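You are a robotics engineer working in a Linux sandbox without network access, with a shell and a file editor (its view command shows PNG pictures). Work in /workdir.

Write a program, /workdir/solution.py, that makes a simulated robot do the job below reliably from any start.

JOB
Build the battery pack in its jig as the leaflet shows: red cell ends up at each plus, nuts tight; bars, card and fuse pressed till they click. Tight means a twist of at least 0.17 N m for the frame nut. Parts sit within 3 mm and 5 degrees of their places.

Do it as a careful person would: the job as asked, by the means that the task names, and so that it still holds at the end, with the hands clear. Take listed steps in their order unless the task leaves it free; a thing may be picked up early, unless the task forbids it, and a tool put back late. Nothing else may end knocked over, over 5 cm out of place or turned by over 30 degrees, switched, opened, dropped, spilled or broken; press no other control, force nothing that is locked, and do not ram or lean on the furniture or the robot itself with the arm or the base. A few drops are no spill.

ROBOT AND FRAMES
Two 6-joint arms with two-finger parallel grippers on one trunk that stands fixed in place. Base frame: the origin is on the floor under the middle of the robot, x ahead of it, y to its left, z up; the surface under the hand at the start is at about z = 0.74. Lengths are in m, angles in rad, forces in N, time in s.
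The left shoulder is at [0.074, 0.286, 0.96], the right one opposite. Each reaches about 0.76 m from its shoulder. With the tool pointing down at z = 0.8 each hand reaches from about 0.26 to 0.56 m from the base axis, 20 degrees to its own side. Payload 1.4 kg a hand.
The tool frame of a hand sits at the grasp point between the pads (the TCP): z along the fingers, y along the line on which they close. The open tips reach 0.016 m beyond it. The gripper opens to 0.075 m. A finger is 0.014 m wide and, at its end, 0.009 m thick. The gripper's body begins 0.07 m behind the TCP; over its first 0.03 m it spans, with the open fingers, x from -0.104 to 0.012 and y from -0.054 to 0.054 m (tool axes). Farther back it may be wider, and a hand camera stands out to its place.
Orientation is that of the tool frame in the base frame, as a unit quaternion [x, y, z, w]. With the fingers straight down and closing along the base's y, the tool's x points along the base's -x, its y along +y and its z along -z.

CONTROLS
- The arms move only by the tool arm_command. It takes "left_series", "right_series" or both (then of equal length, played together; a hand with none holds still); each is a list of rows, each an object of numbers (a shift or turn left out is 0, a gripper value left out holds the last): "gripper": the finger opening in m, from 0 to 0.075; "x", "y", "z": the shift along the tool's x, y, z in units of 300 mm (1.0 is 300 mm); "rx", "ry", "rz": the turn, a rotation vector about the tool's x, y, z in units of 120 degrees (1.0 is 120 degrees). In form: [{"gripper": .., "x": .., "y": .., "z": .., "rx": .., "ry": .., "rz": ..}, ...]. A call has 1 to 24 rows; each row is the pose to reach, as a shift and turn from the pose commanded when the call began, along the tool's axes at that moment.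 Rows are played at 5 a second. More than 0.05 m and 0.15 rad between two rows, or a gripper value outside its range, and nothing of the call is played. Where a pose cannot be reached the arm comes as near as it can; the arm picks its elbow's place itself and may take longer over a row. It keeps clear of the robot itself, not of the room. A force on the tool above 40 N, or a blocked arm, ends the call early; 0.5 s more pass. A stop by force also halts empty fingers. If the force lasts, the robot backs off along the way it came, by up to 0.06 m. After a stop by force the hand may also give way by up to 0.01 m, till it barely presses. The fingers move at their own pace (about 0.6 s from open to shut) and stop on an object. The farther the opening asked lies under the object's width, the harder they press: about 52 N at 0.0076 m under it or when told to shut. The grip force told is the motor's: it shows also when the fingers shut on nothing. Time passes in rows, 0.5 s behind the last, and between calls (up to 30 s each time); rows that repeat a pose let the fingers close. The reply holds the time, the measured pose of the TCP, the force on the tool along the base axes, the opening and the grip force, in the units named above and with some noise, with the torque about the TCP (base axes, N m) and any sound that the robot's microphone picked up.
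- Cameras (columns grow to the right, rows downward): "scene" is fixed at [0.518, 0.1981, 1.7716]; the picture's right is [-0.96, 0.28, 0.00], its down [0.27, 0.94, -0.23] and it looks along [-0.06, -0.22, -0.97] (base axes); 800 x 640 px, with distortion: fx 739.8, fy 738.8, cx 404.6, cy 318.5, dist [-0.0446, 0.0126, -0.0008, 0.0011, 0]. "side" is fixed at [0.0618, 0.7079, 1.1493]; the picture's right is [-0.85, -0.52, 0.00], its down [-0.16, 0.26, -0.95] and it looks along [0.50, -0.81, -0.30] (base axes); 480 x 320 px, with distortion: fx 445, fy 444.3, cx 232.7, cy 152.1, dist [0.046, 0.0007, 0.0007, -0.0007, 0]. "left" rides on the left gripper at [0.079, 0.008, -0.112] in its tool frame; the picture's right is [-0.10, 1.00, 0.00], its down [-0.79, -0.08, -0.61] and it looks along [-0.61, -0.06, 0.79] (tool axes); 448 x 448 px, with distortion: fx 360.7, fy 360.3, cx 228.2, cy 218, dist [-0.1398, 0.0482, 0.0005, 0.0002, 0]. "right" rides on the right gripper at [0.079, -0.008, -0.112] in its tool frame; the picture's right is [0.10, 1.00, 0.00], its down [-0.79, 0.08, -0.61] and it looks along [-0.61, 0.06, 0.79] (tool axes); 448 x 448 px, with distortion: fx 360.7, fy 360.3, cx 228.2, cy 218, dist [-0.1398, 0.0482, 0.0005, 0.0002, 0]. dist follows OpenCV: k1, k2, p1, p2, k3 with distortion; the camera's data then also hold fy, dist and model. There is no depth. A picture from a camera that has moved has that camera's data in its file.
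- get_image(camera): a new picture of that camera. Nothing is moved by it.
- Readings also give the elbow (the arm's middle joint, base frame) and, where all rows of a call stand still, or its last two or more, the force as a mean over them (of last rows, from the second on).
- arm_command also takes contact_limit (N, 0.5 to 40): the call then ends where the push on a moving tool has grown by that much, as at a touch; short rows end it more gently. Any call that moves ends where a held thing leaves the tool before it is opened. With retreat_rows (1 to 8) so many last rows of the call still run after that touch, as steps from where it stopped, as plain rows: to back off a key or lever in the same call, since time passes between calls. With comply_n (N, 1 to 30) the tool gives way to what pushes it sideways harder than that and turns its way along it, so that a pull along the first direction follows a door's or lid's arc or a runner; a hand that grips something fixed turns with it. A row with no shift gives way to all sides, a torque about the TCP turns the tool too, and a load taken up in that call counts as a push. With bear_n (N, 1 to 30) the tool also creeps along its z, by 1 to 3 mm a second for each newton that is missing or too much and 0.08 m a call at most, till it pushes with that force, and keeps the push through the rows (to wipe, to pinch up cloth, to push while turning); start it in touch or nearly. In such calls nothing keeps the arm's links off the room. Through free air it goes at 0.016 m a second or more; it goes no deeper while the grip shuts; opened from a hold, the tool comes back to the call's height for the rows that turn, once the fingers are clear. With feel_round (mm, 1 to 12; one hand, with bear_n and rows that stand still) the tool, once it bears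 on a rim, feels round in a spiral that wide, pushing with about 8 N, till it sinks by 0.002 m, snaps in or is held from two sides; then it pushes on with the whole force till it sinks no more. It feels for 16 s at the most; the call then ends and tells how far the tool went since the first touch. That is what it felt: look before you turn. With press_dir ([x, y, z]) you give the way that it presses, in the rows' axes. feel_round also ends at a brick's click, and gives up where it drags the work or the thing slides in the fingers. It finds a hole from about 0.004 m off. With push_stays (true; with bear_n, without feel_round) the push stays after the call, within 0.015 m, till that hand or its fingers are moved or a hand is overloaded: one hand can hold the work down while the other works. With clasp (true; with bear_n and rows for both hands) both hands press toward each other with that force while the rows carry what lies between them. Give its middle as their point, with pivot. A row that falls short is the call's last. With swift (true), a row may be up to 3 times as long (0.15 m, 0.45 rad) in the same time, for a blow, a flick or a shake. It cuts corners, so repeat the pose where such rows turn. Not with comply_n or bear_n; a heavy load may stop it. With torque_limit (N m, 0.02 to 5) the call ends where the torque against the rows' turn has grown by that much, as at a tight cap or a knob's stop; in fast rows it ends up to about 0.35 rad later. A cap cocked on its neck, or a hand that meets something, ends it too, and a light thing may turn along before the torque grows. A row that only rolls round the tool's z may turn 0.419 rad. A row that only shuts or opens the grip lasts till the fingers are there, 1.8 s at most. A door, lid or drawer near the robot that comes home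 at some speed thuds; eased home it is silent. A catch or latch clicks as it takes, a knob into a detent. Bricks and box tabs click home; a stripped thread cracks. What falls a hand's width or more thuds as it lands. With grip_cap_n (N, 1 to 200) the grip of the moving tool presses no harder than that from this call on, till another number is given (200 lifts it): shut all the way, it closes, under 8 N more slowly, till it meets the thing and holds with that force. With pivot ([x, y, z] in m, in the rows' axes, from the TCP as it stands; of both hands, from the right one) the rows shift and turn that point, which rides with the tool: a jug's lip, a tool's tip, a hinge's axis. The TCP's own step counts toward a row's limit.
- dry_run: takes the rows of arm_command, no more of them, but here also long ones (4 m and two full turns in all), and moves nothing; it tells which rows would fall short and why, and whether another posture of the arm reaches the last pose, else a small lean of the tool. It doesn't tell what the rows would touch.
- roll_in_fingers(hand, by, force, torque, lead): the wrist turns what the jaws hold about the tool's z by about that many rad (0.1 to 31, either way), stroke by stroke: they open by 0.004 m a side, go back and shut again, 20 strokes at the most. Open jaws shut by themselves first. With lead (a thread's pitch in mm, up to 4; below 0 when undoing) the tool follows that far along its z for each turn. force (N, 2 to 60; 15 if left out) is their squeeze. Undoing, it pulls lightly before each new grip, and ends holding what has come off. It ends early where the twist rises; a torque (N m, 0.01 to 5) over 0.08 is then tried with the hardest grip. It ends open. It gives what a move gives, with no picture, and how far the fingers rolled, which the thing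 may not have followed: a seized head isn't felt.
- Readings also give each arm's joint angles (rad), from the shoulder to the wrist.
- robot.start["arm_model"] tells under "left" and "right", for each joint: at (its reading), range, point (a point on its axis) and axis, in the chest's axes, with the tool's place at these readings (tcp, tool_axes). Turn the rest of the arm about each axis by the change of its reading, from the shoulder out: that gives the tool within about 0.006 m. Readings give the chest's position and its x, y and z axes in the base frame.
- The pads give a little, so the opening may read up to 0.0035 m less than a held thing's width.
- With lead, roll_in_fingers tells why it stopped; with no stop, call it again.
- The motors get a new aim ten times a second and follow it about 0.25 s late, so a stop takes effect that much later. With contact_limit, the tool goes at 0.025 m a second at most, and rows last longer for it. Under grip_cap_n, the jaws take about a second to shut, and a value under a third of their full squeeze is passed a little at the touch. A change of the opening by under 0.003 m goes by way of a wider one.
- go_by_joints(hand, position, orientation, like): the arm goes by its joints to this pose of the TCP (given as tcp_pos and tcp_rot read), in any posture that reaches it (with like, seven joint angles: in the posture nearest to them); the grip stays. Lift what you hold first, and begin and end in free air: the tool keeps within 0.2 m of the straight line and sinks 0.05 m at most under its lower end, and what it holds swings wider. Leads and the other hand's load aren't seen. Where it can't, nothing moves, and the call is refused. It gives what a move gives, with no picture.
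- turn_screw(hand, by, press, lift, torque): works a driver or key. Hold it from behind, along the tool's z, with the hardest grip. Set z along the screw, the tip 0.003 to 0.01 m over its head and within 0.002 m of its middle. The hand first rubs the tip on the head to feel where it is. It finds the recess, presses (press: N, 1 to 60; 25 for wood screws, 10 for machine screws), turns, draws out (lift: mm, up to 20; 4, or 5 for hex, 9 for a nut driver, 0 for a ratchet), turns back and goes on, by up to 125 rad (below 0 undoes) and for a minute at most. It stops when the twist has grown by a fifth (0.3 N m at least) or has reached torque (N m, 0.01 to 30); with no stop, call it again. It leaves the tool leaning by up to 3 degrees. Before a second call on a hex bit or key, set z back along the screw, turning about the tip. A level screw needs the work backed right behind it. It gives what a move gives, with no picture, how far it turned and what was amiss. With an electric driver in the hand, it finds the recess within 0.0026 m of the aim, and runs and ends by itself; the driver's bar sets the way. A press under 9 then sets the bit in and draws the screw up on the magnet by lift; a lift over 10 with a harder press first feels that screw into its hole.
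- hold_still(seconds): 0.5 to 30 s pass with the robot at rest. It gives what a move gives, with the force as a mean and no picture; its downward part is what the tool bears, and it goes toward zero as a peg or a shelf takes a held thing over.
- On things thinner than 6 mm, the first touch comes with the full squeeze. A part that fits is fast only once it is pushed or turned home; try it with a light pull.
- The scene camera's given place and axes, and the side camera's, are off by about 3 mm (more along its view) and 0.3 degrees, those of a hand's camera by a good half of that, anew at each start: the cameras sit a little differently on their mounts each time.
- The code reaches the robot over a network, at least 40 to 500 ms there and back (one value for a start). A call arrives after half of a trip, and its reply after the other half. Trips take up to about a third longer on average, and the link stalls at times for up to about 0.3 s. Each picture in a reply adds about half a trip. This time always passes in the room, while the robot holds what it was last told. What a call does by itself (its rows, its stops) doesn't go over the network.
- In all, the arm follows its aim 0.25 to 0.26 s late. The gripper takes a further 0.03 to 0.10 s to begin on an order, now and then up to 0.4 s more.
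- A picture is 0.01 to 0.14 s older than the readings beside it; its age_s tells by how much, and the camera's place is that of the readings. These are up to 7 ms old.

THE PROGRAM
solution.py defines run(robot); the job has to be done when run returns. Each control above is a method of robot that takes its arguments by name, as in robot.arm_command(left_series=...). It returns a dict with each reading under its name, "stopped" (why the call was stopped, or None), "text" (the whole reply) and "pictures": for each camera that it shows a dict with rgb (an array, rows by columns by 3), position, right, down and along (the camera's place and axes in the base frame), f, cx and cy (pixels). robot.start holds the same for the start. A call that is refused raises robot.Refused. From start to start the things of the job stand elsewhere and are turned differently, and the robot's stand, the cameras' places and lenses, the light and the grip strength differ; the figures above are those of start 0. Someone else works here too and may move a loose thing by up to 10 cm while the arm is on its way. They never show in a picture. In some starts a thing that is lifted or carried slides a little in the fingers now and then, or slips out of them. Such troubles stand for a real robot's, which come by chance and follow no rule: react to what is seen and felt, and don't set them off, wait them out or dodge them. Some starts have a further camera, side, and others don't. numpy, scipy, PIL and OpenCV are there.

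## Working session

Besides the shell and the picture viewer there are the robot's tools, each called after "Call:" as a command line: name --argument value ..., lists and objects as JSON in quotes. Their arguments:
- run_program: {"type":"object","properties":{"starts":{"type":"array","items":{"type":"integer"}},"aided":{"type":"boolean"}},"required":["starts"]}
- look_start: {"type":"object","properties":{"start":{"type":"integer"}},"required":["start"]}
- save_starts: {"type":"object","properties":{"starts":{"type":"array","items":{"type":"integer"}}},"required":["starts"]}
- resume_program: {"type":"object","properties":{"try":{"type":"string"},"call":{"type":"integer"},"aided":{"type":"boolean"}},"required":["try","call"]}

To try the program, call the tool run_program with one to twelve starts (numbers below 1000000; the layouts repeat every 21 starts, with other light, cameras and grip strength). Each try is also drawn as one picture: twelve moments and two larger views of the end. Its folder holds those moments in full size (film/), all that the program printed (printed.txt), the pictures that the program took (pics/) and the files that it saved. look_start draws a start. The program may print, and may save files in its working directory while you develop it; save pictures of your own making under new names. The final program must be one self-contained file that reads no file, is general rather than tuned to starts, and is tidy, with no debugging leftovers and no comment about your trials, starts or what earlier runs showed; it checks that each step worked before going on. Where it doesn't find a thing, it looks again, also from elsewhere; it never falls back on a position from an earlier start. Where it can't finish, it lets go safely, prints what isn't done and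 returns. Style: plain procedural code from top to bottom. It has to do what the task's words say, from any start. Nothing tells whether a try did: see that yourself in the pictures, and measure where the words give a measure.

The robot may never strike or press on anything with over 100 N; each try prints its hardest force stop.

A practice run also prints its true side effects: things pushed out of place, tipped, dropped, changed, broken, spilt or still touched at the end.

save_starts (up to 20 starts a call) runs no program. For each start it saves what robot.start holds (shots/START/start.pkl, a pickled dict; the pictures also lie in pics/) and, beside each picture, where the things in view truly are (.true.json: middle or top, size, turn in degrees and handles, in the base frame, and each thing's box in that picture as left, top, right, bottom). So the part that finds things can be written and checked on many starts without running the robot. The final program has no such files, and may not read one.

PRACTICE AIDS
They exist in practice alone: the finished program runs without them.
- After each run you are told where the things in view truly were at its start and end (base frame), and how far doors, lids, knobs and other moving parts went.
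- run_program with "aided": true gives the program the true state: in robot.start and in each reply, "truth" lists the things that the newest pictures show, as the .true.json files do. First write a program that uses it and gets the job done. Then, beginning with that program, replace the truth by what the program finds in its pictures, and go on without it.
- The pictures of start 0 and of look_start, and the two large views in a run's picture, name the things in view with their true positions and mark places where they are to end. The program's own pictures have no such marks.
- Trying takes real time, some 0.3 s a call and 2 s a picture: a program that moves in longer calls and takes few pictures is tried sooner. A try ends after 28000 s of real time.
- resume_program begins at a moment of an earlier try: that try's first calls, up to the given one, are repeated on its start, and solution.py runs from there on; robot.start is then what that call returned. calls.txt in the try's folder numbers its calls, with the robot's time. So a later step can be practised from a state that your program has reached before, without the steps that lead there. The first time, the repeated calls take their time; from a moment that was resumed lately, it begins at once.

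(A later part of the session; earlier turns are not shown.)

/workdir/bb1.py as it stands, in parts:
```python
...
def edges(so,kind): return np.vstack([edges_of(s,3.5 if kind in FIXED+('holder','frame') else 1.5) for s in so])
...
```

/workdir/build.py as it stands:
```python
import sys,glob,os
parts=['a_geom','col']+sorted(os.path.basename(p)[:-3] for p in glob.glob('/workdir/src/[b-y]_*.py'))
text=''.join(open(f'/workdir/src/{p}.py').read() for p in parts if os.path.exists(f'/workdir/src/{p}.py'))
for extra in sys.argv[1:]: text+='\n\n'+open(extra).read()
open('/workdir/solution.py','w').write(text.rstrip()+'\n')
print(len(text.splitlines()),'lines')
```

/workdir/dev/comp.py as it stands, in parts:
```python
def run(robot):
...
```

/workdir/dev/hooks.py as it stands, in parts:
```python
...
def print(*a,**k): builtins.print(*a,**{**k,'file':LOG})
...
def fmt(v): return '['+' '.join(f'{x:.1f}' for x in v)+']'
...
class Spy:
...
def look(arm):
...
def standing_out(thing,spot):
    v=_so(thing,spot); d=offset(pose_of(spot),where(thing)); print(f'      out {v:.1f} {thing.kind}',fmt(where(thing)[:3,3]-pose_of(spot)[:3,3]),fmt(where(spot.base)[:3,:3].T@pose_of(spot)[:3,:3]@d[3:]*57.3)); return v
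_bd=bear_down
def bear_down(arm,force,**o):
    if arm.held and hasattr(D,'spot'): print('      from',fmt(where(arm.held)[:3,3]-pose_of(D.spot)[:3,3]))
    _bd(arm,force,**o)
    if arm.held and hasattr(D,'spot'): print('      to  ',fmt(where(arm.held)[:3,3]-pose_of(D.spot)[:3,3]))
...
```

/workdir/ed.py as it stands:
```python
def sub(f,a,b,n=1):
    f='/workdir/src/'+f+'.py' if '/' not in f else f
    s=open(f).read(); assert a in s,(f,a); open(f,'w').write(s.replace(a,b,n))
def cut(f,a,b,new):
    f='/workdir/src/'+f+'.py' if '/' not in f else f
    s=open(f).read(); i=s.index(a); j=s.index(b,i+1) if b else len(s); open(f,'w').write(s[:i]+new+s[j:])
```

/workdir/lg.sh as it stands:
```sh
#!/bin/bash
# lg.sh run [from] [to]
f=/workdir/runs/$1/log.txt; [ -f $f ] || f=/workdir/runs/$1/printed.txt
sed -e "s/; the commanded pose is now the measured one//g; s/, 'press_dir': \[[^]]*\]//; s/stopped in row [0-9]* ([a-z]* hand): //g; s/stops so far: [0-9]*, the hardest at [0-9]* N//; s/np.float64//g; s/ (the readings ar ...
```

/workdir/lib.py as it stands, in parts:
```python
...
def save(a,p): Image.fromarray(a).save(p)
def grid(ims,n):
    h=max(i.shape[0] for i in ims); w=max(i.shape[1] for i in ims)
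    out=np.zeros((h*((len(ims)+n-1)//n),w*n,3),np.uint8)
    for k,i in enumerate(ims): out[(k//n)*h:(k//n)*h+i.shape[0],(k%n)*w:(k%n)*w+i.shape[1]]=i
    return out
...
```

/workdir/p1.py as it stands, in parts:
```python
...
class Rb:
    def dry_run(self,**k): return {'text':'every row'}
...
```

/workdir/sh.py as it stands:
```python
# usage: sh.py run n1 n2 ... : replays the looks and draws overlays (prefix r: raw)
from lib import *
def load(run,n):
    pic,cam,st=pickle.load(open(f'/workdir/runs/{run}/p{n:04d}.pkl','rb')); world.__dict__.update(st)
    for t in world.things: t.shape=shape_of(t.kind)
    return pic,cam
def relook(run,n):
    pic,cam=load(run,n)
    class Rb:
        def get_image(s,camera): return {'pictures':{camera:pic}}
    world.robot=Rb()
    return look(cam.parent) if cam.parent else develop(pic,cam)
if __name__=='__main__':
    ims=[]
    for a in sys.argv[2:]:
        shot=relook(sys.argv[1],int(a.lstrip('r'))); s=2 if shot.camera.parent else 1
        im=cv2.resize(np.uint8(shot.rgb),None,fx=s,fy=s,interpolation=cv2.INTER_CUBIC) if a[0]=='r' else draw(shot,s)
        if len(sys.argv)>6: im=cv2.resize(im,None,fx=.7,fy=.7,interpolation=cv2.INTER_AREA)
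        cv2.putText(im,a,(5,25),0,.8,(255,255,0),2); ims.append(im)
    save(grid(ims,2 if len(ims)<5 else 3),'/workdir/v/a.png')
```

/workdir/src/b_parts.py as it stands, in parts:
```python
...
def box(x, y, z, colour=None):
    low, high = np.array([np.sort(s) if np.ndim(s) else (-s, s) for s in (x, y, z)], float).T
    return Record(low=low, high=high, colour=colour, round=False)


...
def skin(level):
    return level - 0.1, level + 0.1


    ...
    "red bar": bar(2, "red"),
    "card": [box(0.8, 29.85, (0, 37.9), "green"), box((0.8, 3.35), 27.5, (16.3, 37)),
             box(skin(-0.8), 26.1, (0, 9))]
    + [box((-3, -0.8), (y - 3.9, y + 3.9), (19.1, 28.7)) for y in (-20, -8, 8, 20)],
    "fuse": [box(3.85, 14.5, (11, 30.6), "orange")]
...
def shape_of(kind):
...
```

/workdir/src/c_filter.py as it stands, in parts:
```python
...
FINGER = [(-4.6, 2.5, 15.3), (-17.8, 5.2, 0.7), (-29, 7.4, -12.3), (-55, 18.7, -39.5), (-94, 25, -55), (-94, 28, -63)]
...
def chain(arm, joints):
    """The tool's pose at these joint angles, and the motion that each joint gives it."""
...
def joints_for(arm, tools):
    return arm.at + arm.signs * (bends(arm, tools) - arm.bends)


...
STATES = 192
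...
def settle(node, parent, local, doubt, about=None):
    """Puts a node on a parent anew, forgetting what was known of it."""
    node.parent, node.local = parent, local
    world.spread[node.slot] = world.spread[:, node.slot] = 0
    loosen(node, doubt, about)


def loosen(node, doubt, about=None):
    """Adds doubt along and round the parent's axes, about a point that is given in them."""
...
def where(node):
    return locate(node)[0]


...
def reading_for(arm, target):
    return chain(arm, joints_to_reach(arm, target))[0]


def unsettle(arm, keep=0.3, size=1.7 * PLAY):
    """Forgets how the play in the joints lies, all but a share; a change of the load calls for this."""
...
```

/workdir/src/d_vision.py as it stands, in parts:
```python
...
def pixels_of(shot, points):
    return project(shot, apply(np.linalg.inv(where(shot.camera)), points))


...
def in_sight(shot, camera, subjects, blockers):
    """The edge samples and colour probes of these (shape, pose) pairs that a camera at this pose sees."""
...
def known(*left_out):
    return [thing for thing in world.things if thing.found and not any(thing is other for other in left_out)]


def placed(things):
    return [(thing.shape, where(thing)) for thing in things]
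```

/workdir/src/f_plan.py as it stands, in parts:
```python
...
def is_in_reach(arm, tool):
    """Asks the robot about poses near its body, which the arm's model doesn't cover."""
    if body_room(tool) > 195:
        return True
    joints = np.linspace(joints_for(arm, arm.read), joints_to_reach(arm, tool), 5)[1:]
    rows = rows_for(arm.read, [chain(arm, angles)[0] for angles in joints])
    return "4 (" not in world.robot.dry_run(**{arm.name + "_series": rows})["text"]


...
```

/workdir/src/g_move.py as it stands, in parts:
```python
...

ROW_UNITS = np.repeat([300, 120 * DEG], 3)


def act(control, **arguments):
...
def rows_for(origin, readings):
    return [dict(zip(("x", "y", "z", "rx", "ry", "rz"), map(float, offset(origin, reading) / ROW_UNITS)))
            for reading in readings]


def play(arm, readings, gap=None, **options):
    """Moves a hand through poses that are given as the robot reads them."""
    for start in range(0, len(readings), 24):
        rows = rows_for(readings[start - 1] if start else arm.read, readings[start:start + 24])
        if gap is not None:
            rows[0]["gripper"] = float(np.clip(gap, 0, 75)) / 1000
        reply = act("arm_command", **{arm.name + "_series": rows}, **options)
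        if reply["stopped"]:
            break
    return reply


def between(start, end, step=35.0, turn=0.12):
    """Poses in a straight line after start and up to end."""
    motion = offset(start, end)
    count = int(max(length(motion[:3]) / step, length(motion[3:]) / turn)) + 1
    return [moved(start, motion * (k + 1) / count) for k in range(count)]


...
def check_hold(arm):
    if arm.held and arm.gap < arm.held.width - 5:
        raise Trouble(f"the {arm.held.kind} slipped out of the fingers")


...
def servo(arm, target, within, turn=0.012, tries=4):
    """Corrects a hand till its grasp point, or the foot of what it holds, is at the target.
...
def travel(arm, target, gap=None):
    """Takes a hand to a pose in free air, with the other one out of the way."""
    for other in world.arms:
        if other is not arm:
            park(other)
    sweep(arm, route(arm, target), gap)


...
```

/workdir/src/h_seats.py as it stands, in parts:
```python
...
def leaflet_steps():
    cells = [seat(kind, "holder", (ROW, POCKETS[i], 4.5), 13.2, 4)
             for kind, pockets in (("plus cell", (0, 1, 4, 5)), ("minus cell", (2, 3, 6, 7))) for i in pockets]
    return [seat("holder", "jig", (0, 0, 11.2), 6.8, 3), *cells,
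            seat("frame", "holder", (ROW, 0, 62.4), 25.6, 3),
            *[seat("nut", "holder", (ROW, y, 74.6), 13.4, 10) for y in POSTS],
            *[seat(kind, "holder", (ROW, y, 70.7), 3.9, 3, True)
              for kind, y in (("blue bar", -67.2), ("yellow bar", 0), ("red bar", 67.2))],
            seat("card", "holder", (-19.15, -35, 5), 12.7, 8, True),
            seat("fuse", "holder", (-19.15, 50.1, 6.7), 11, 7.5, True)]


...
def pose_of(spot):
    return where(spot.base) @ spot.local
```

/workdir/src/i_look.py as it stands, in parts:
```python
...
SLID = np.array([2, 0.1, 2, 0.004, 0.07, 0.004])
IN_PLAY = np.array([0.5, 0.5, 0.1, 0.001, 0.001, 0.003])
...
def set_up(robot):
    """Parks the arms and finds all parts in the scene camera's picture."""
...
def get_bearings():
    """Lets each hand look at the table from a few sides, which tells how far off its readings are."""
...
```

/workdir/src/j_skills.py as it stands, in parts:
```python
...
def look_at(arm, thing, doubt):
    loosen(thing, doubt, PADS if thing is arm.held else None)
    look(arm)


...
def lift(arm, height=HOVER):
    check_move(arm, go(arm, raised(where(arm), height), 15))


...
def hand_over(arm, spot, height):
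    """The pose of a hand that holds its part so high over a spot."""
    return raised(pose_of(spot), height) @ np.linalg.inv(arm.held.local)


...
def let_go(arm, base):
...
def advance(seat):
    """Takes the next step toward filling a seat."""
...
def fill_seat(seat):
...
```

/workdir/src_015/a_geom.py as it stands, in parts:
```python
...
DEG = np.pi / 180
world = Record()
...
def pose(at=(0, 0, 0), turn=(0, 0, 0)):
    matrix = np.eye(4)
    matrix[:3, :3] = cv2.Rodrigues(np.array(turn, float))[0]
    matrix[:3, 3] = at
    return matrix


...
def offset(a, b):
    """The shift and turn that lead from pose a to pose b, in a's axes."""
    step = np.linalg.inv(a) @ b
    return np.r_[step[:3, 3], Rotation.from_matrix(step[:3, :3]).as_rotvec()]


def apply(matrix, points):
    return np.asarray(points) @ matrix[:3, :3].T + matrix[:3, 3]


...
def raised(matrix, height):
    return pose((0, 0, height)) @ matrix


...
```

```bash
cd /workdir; cat > crop2.py <<'E'
# crop2.py run:n:x0:y0:w:h[:o]... stacked, gamma lifted
from sh import *
ims=[]
for a in sys.argv[1:]:
    p=a.split(':'); run,n,x0,y0,w,h=p[0],*map(int,p[1:6]); s=max(2,round(950/w))
    pic,cam=load(run,n); im=cv2.resize(np.uint8(255*(np.float32(pic['rgb'])/255)**.55),None,fx=s,fy=s,interpolation=cv2.INTER_CUBIC)
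    if len(p)>6:
        shot=relook(run,n); pl=placed(known()); sg=in_sight(shot,where(shot.camera),pl,pl)
        for q in pixels_of(shot,sg.edges[:,:3]): cv2.circle(im,tuple(np.round(((q+.5)*s-.5)*16).astype(int)),18,(255,0,255),-1,cv2.LINE_AA,4)
    im=im[y0*s:(y0+h)*s,x0*s:(x0+w)*s].copy(); cv2.putText(im,f'{run[-2:]}:{n}',(5,25),0,.8,(255,255,0),2); ims.append(im)
save(grid(ims,2),'/workdir/v/a.png')
E
python crop2.py 016_start23:61:140:100:190:70 016_start23:61:140:100:190:70:o 016_start23:73:140:120:190:70 016_start23:73:140:120:190:70:o 016_start38:131:140:100:190:70 016_start38:131:140:100:190:70:o 016_start24:100:140:120:190:70 016_start24:100:140:120:190:70:o
```

```text
(no output)
```

View /workdir/v/a.png

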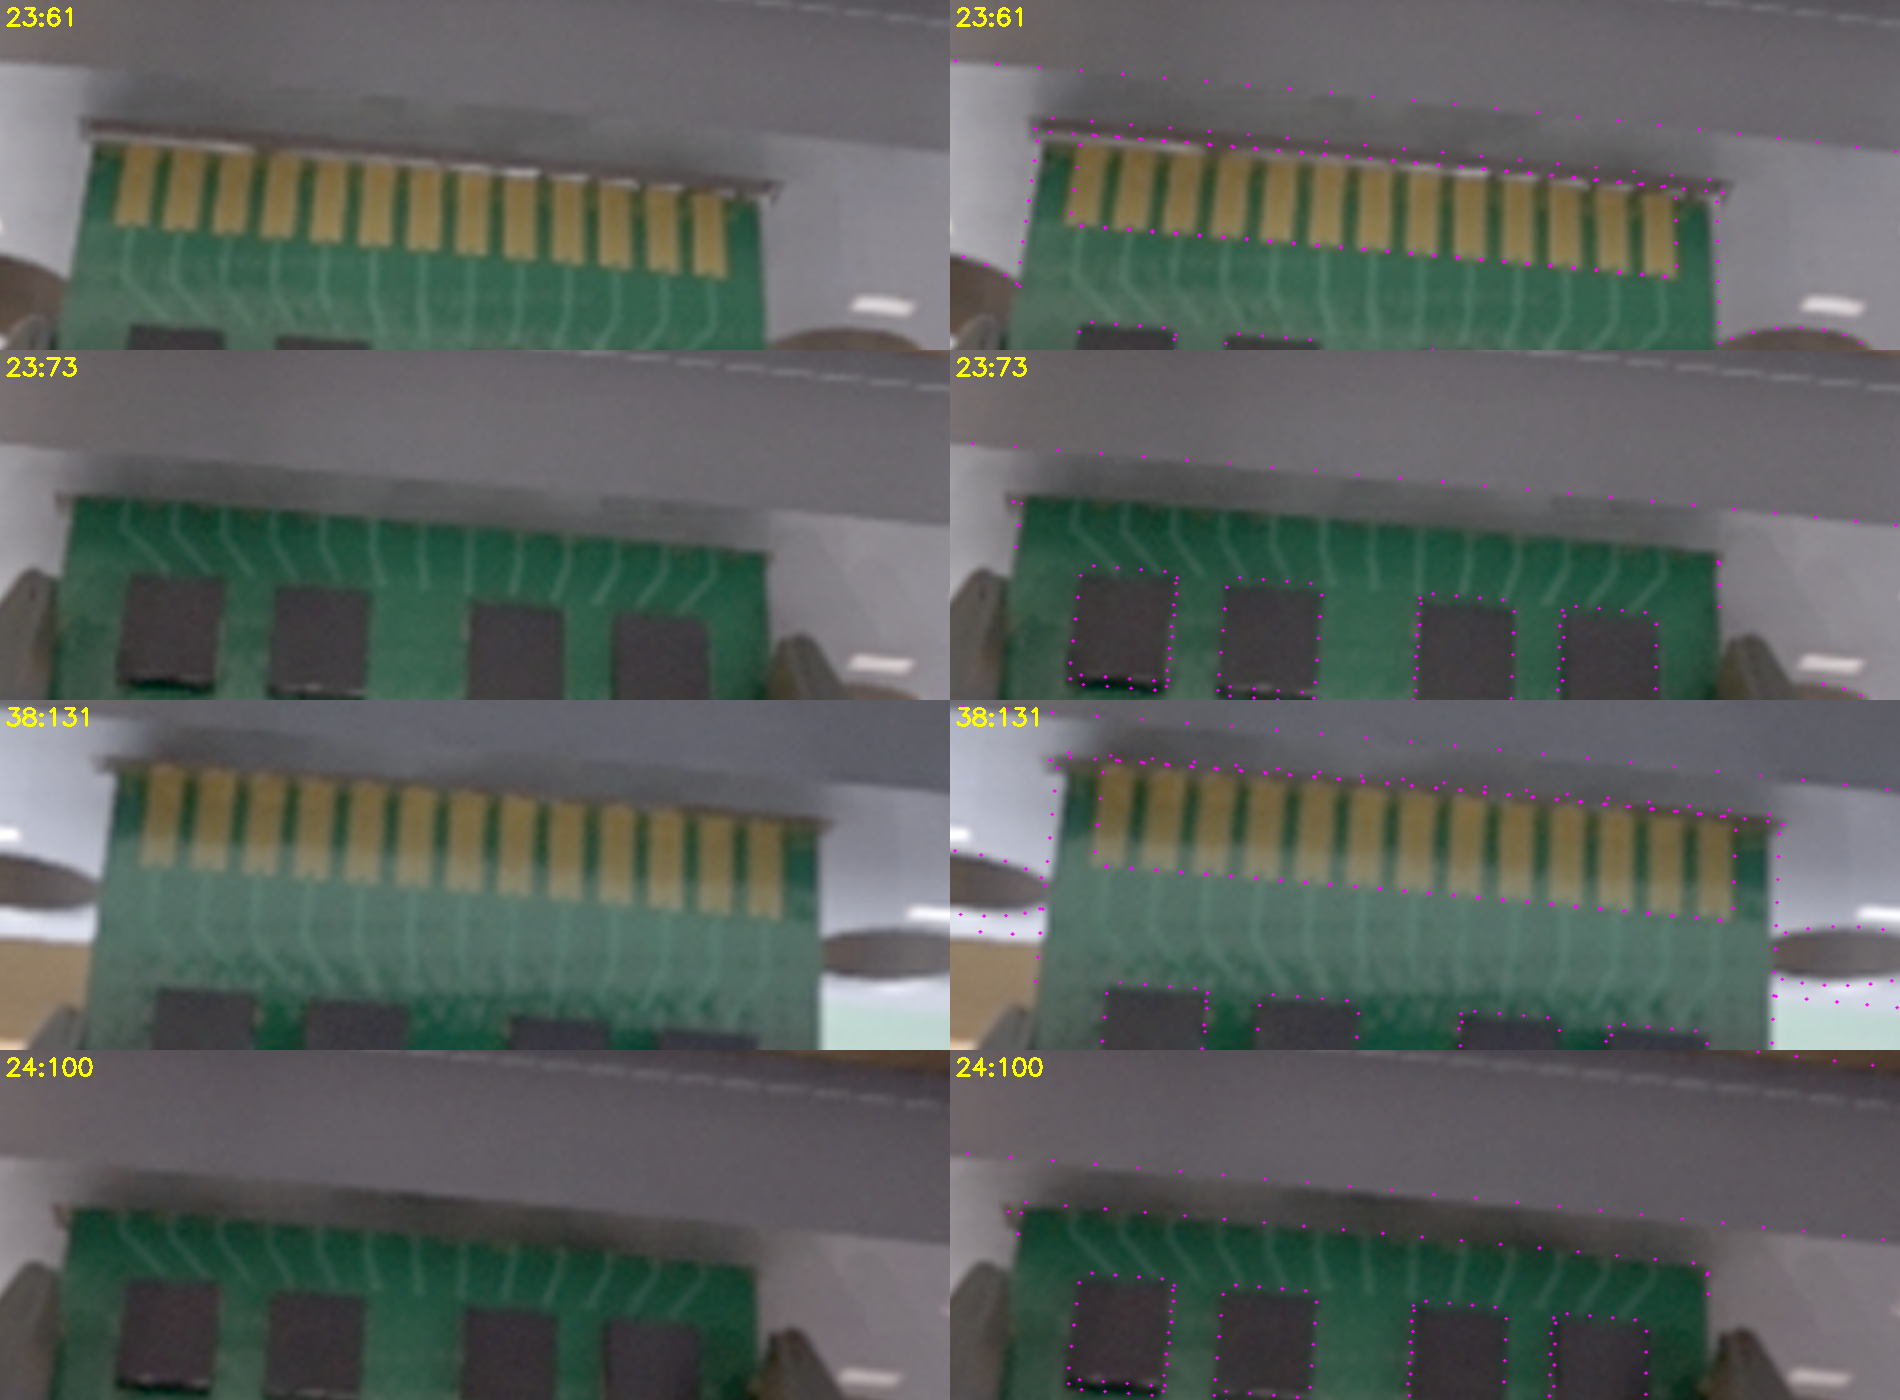

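```bash
cd /workdir; W=120 ./lg.sh 016_start23 50 61 | grep look; python crop2.py 017_start22:59:135:100:160:50 017_start22:43:130:75:170:50 017_start22:59:350:115:95:35 017_start22:43:365:95:80:35 016_start23:55:140:60:190:160 016_start23:55:140:60:190:160:o
```

```text
  54 look r hand [0.6 1.2 0.7 0.2 0 -0.3] holder 0.86/0.79[1.5 -0.2 0.1 0.1 0.4 0.1] card 0.74/0.88[0.7 0 -0.3 -0.1 0.8 
  56 look r hand [-0.1 0 0.1 0.2 0.1 0] card 0.79/0.84[-0.5 0 -0.2 -0.1 1.3 0]
  61 look r hand [-0.4 0.7 -0.5 0.1 0 0] card 0.80/0.84[-1.2 0 0.4 -0.1 1.8 -0.1]Traceback (most recent call last):
  File "/workdir/crop2.py", line 6, in <module>
    pic,cam=load(run,n); im=cv2.resize(np.uint8(255*(np.float32(pic['rgb'])/255)**.55),None,fx=s,fy=s,interpolation=cv2.INTER_CUBIC)
            ~~~~^^^^^^^
  File "/workdir/sh.py", line 4, in load
    pic,cam,st=pickle.load(open(f'/workdir/runs/{run}/p{n:04d}.pkl','rb')); world.__dict__.update(st)
                           ~~~~^^^^^^^^^^^^^^^^^^^^^^^^^^^^^^^^^^^^^^^^^^
FileNotFoundError: [Errno 2] No such file or directory: '/workdir/runs/016_start23/p0055.pkl'
```

View /workdir/v/a.png

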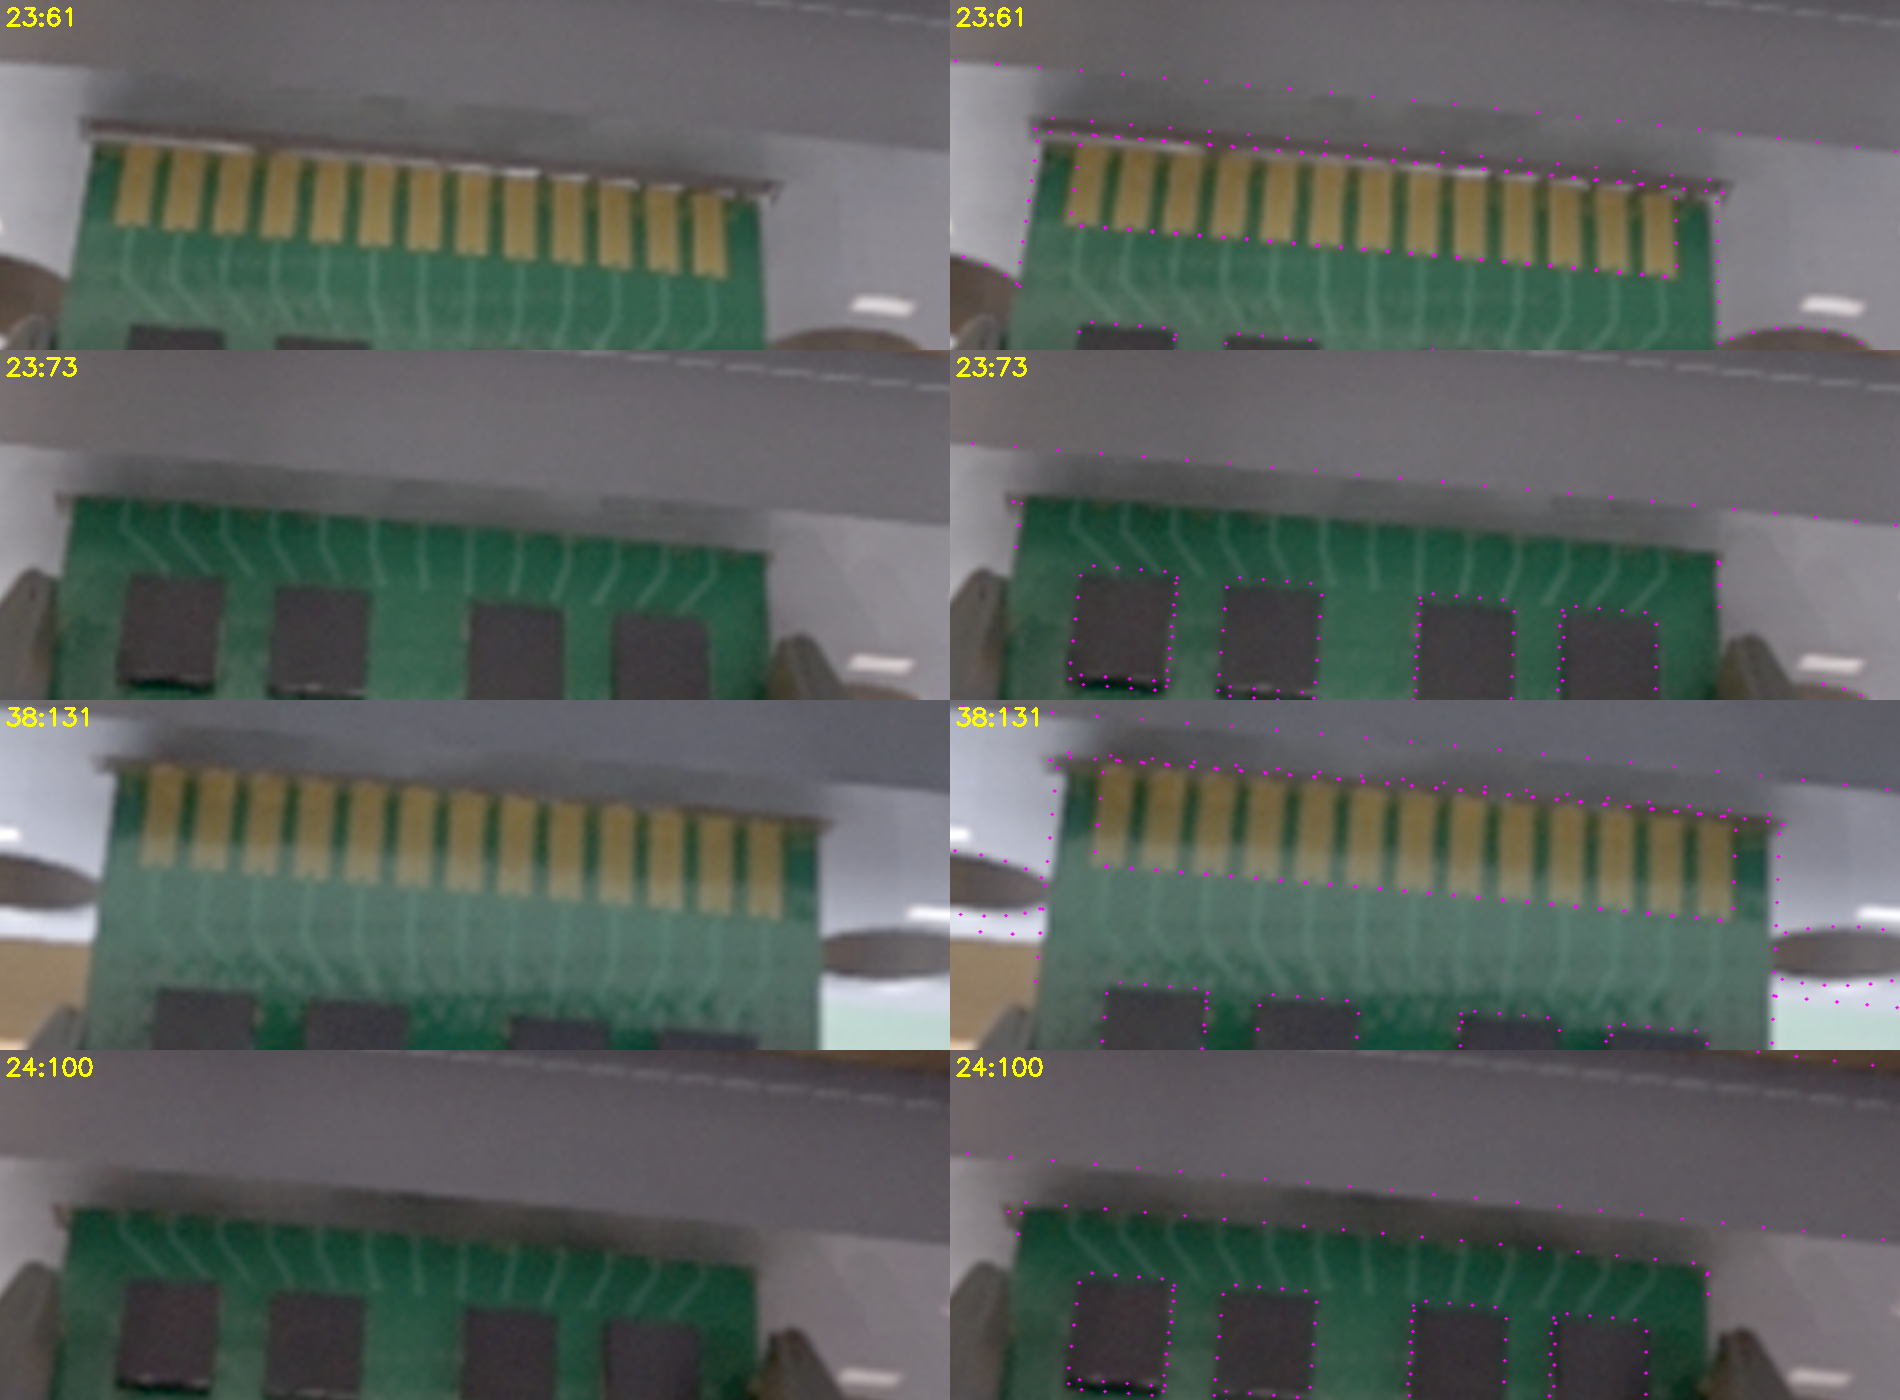

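```bash
cd /workdir; python crop2.py 017_start22:59:135:100:160:50 017_start22:43:130:75:170:50 017_start22:59:350:115:95:35 017_start22:43:365:95:80:35 016_start23:54:140:105:190:120 016_start23:54:140:105:190:120:o && python - <<'E'
from PIL import Image
import numpy as np
a=np.array(Image.open('/workdir/v/a.png')); keep=a.max((1,2))>0; Image.fromarray(a[keep]).save('/workdir/v/a.png')
E
```

```text
(no output)
```

View /workdir/v/a.png

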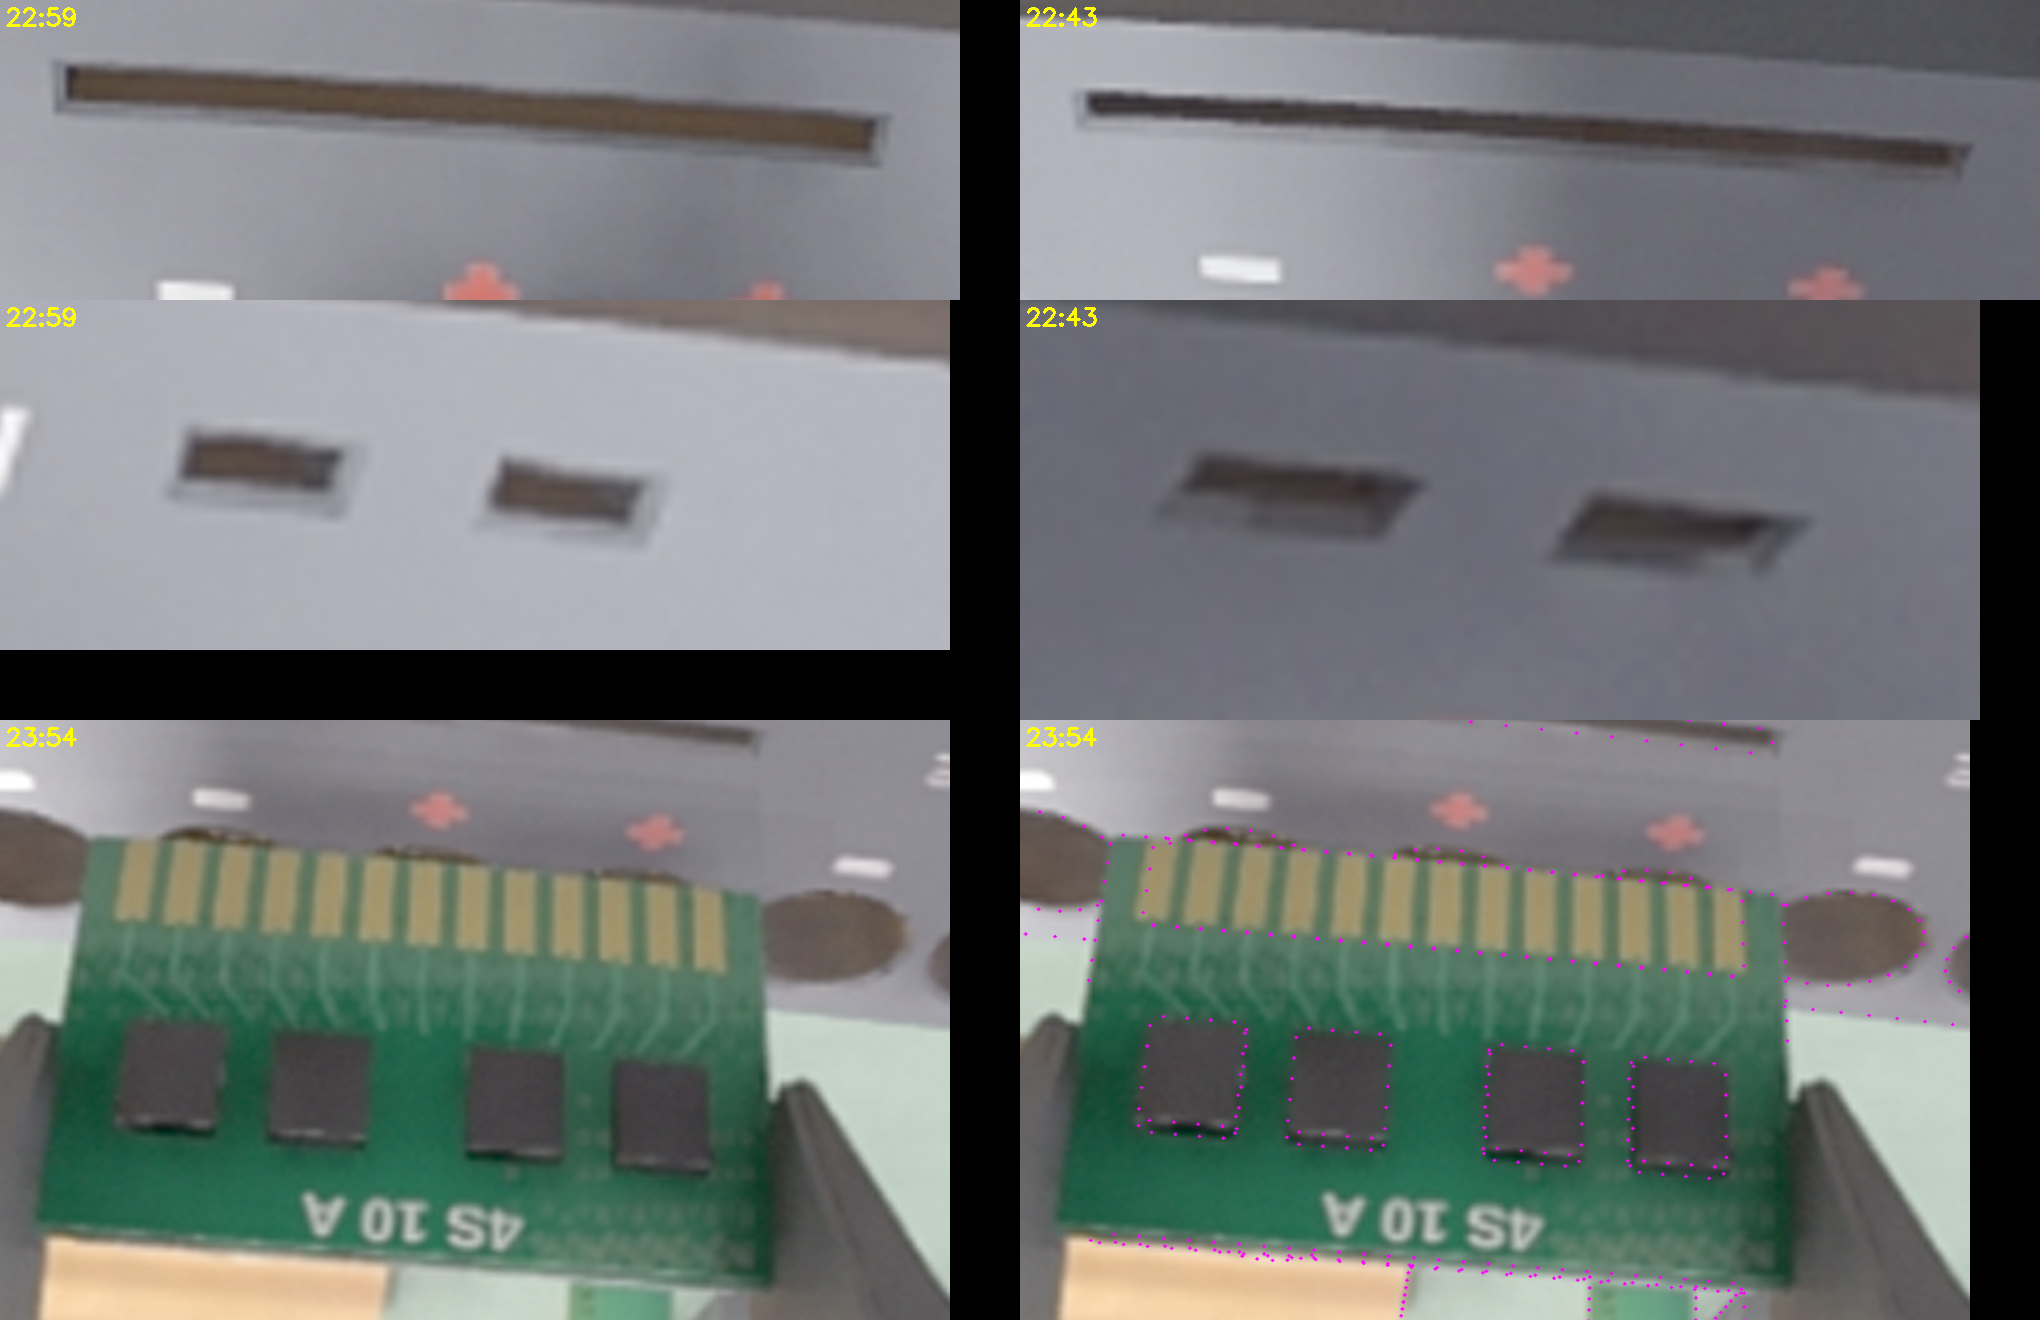

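```bash
cd /workdir; cp -r src src_016; python - <<'E'
from ed import *
sub('b_parts','''"card": [box(0.8, 29.85, (0, 37.9), "green"), box((0.8, 3.35), 27.5, (16.3, 37)),
             box(skin(-0.8), 26.1, (0, 9))]
    + [box((-3, -0.8), (y - 3.9, y + 3.9), (19.1, 28.7)) for y in (-20, -8, 8, 20)],''',
'''"card": [box(0.8, 30.15, (0, 38.3), "green"), box((0.8, 3.35), 27.8, (16.5, 37.4)),
             box(skin(-0.8), 26.4, (0, 9.1))]
    + [box((-3, -0.8), (y - 3.95, y + 3.95), (19.3, 29)) for y in (-20.2, -8.1, 8.1, 20.2)],''')
sub('h_seats','(-19.15, -35, 5)','(-18.7, -35, 5)')
sub('h_seats','(-19.15, 50.1, 6.7)','(-18.7, 50.1, 6.7)')
sub('g_move','''def play(arm, readings, gap=None, **options):
    """Moves a hand through poses that are given as the robot reads them."""
    for start in range(0, len(readings), 24):
        rows = rows_for(readings[start - 1] if start else arm.read, readings[start:start + 24])''',
'''def play(arm, readings, gap=None, told=None, **options):
    """Moves a hand through poses that are given as the robot reads them. A hand under load is not
    where it was last told to be."""
    origins = [arm.read if told is None else told, *readings]
    for start in range(0, len(readings), 24):
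        rows = rows_for(origins[start], readings[start:start + 24])''')
cut('g_move','def bear_down',None,'''def foot_of(arm):
    """The lowest point of a hand or of what it holds, in the tool frame."""
    return arm.held.local[:3, 3] if arm.held else np.array([0, 0, FINGER[0][2]])


def lower(arm, depth):
    """Sinks a hand slowly till it touches, or by this much. Tells whether it touched."""
    goal = reading_for(arm, raised(where(arm), -depth))
    reply = play(arm, between(arm.read, goal, 1.3), contact_limit=5)
    check_hold(arm)
    return bool(reply["stopped"])


def press(arm, force, shifts=((0, 0, 0),)):
    """Presses straight down, goes through these shifts, and eases off. The joints are soft, the wrist
    most of all, so each is told to go on by as much as it will give."""
    joints = joints_for(arm, arm.read)
    motions = chain(arm, joints)[1]
    give = -(motions[2] + np.cross(motions[3:].T, apply(arm.read, foot_of(arm)))[:, 2]) / STIFFNESS
    path = [chain(arm, joints + give * part)[0] for part in np.linspace(0, force, 6)[1:]]
    path += [pose(shift) @ path[-1] for shift in shifts]
    reply, told = play(arm, path), path[-1]
    for _ in range(2):
        if not reply["stopped"]:
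            told, reply = arm.read, play(arm, between(told, arm.read, 10, 0.06), told=told)
    unsettle(arm)
    check_hold(arm)


def bear_down(arm, force, **options):
    """Presses straight down with this force."""
    down = [-float(part) for part in where(arm)[2, :3]]
    play(arm, [arm.read] * 10, bear_n=force, press_dir=down, **options)
    unsettle(arm)
    check_hold(arm)
''')
sub('g_move','ROW_UNITS = np.repeat([300, 120 * DEG], 3)\n','ROW_UNITS = np.repeat([300, 120 * DEG], 3)\nSTIFFNESS = 1000 * np.array([400, 400, 400, 20, 18, 9])  # of the joints, in N mm a rad\n')
sub('f_plan','''    return "4 (" not in world.robot.dry_run(**{arm.name + "_series": rows})["text"]''','''    text = world.robot.dry_run(**{arm.name + "_series": rows})["text"]
    return "4 (" not in text or "row 4: the arm would meet the other arm" in text''')
E
cat > dev/peck.py <<'E'
_sink=sink_in
def rel(thing,spot):
    d=offset(pose_of(spot),where(thing)); return fmt(where(thing)[:3,3]-pose_of(spot)[:3,3])+fmt(where(spot.base)[:3,:3].T@pose_of(spot)[:3,:3]@d[3:]*57.3)
def install(arm,seat,spot):
    thing=arm.held
    if not seat.clicks:
        _sink(arm,spot); let_go(arm,spot.base); settle(thing, spot.base, spot.local, [1, 1, 0.3, 0.005, 0.005, 0.005]); seat.thing=thing; return
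    travel(arm, hand_over(arm, spot, spot.depth + 20)); look_at(arm,thing,SLID); c=world.clicks
    for dx,dy in [(4,0),(-4,0),(3,0),(-3,0),(2,0),(-2,0),(0,2),(0,-2),(1,0),(-1,0),(0,1),(0,-1),(0,0),(-1,0),(1,0),(-2,0),(2,0),(-3,0),(3,0),(4,0),(5,0)]:
        servo(arm, hand_over(arm, spot, spot.depth + 6), 1.5)
        if spot.base.kind == "holder": loosen(spot.base, IN_PLAY)
        look_at(arm, thing, 0.3 * SLID)
        servo(arm, pose((dx,dy,0))@hand_over(arm, spot, spot.depth + 3), 0.6, 0.008, 5)
        a=rel(thing,spot); h=standing_out(thing,spot); last=(dx,dy)==(0,0) or hasattr(D,'last'+thing.kind)
        if last: setattr(D,'last'+thing.kind,1)
        t=lower(arm,h+3 if last else h-(4 if thing.kind=='card' else 5)); b=rel(thing,spot)
        look(arm); print('PECK',thing.kind,a,'->',b,'seen',rel(thing,spot),t,world.clicks>c)
        if world.clicks>c or last and standing_out(thing,spot)<spot.rest+1: break
        lift(arm,spot.depth+6-standing_out(thing,spot))
    for f in (5,10,15,20,25,30):
        if world.clicks>c: break
        press(arm,f); b=rel(thing,spot); look_at(arm,thing,.3*SLID); print('PRESS',f,b,'seen',rel(thing,spot),world.clicks>c)
    let_go(arm,spot.base); print('PRESS end',rel(thing,spot),thing.seen); settle(thing, spot.base, spot.local, [1, 1, 0.3, 0.005, 0.005, 0.005]); seat.thing=thing
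_hm=height_map
def height_map(things):
    extra=[]
    if world.seats[0].thing and any(t is world.seats[0].thing for t in things):
        for s in world.seats[9:15]:
            if not s.thing: extra.append(Record(kind='x',shape=shape_of(s.kind),parent=world.seats[0].thing,local=s.local,slot=slice(STATES-6,STATES)))
    return _hm(list(things)+extra)
def run(robot):
    robot=Spy(robot)
    try:
        set_up(robot); get_bearings()
        fill_seat(world.seats[0])
        for seat in world.seats[-2:]:
            for _ in range(3):
                if not seat.thing: advance(seat)
    except Exception: traceback.print_exc(file=__import__('sys').stdout)
E
python build.py dev/hooks.py dev/peck.py; OMP_NUM_THREADS=1 python p1.py 0 2 4 5 7 8 9 | grep -o "^[0-9]* \|\(DRAG \)\?\(card\|fuse\)[^|]*" | tr '\n' ' '
```

```text
1929 lines
0  fuse RR 16 p8/8 2  fuse RR 16 p8/8 4  fuse RR 21 p22/22 5  fuse R 9 p-23/67 7  fuse RR 16 p0/0 8  card R 6 p35/37  fuse R 14 p-30/60 9  fuse RR 16 p15/15 
```

Call:
run_program --starts '[21,23,26,28]'

```text
start 21: the program ran to its end; ended at 694 s after 517 calls; force stops 0; side effects: pack card on the floor; picture: runs/018_start21/film.png
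truly, at the start (base frame, m): 
truly, at the end (base frame, m):

start 23: the program ran to its end; ended at 372 s after 218 calls; force stops 1, the hardest at 46 N; side effects: pack blue is still touched; picture: runs/018_start23/film.png
truly, at the start (base frame, m): 
truly, at the end (base frame, m): 
Traceback (most recent call last):
  File "solution.py", line 1928, in run
    if not seat.thing: advance(seat)
                       ~~~~~~~^^^^^^
  File "solution.py", line 1786, in advance
    pick(leg)
    ~~~~^^^^^
  File "solution.py", line 1864, in pick
    return _pick(leg)
  File "solution.py", line 1627, in pick
    servo(arm, where(thing) @ leg.grip, 0.8)
    ~~~~~^^^^^^^^^^^^^^^^^^^^^^^^^^^^^^^^^^^
  File "solution.py", line 1326, in servo
    check_move(arm, play(arm, between(arm.read, goal, 10) + [goal]))
    ~~~~~~~~~~^^^^^^^^^^^^^^^^^^^^^^^^^^^^^^^^^^^^^^^^^^^^^^^^^^^^^^
  File "solution.py", line 1308, in check_move
    raise Trouble(f"the {arm.name} arm was stopped: {reply['stopped']}")
<run_path>.Trouble: the right arm was stopped: stopped in row 4 (right hand): the force on the tool passed its limit at 46 N (the readings are from after the stop); the commanded pose is now the measured one

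start 26: the program ran to its end; ended at 507 s after 400 calls; force stops 0; side effects: none; picture: runs/018_start26/film.png
truly, at the start (base frame, m): 
truly, at the end (base frame, m):

start 28: the program ran to its end; ended at 449 s after 312 calls; force stops 0; side effects: none; picture: runs/018_start28/film.png
truly, at the start (base frame, m): 
truly, at the end (base frame, m): 
Traceback (most recent call last):
  File "solution.py", line 1928, in run
    if not seat.thing: advance(seat)
                       ~~~~~~~^^^^^^
  File "solution.py", line 1786, in advance
    pick(leg)
    ~~~~^^^^^
  File "solution.py", line 1864, in pick
    return _pick(leg)
  File "solution.py", line 1626, in pick
    approach(arm, thing, leg.grip, gap)
    ~~~~~~~~^^^^^^^^^^^^^^^^^^^^^^^^^^^
  File "solution.py", line 1613, in approach
    raise Trouble(f"the {thing.kind} is not where it was")
<run_path>.Trouble: the fuse is not where it was
```

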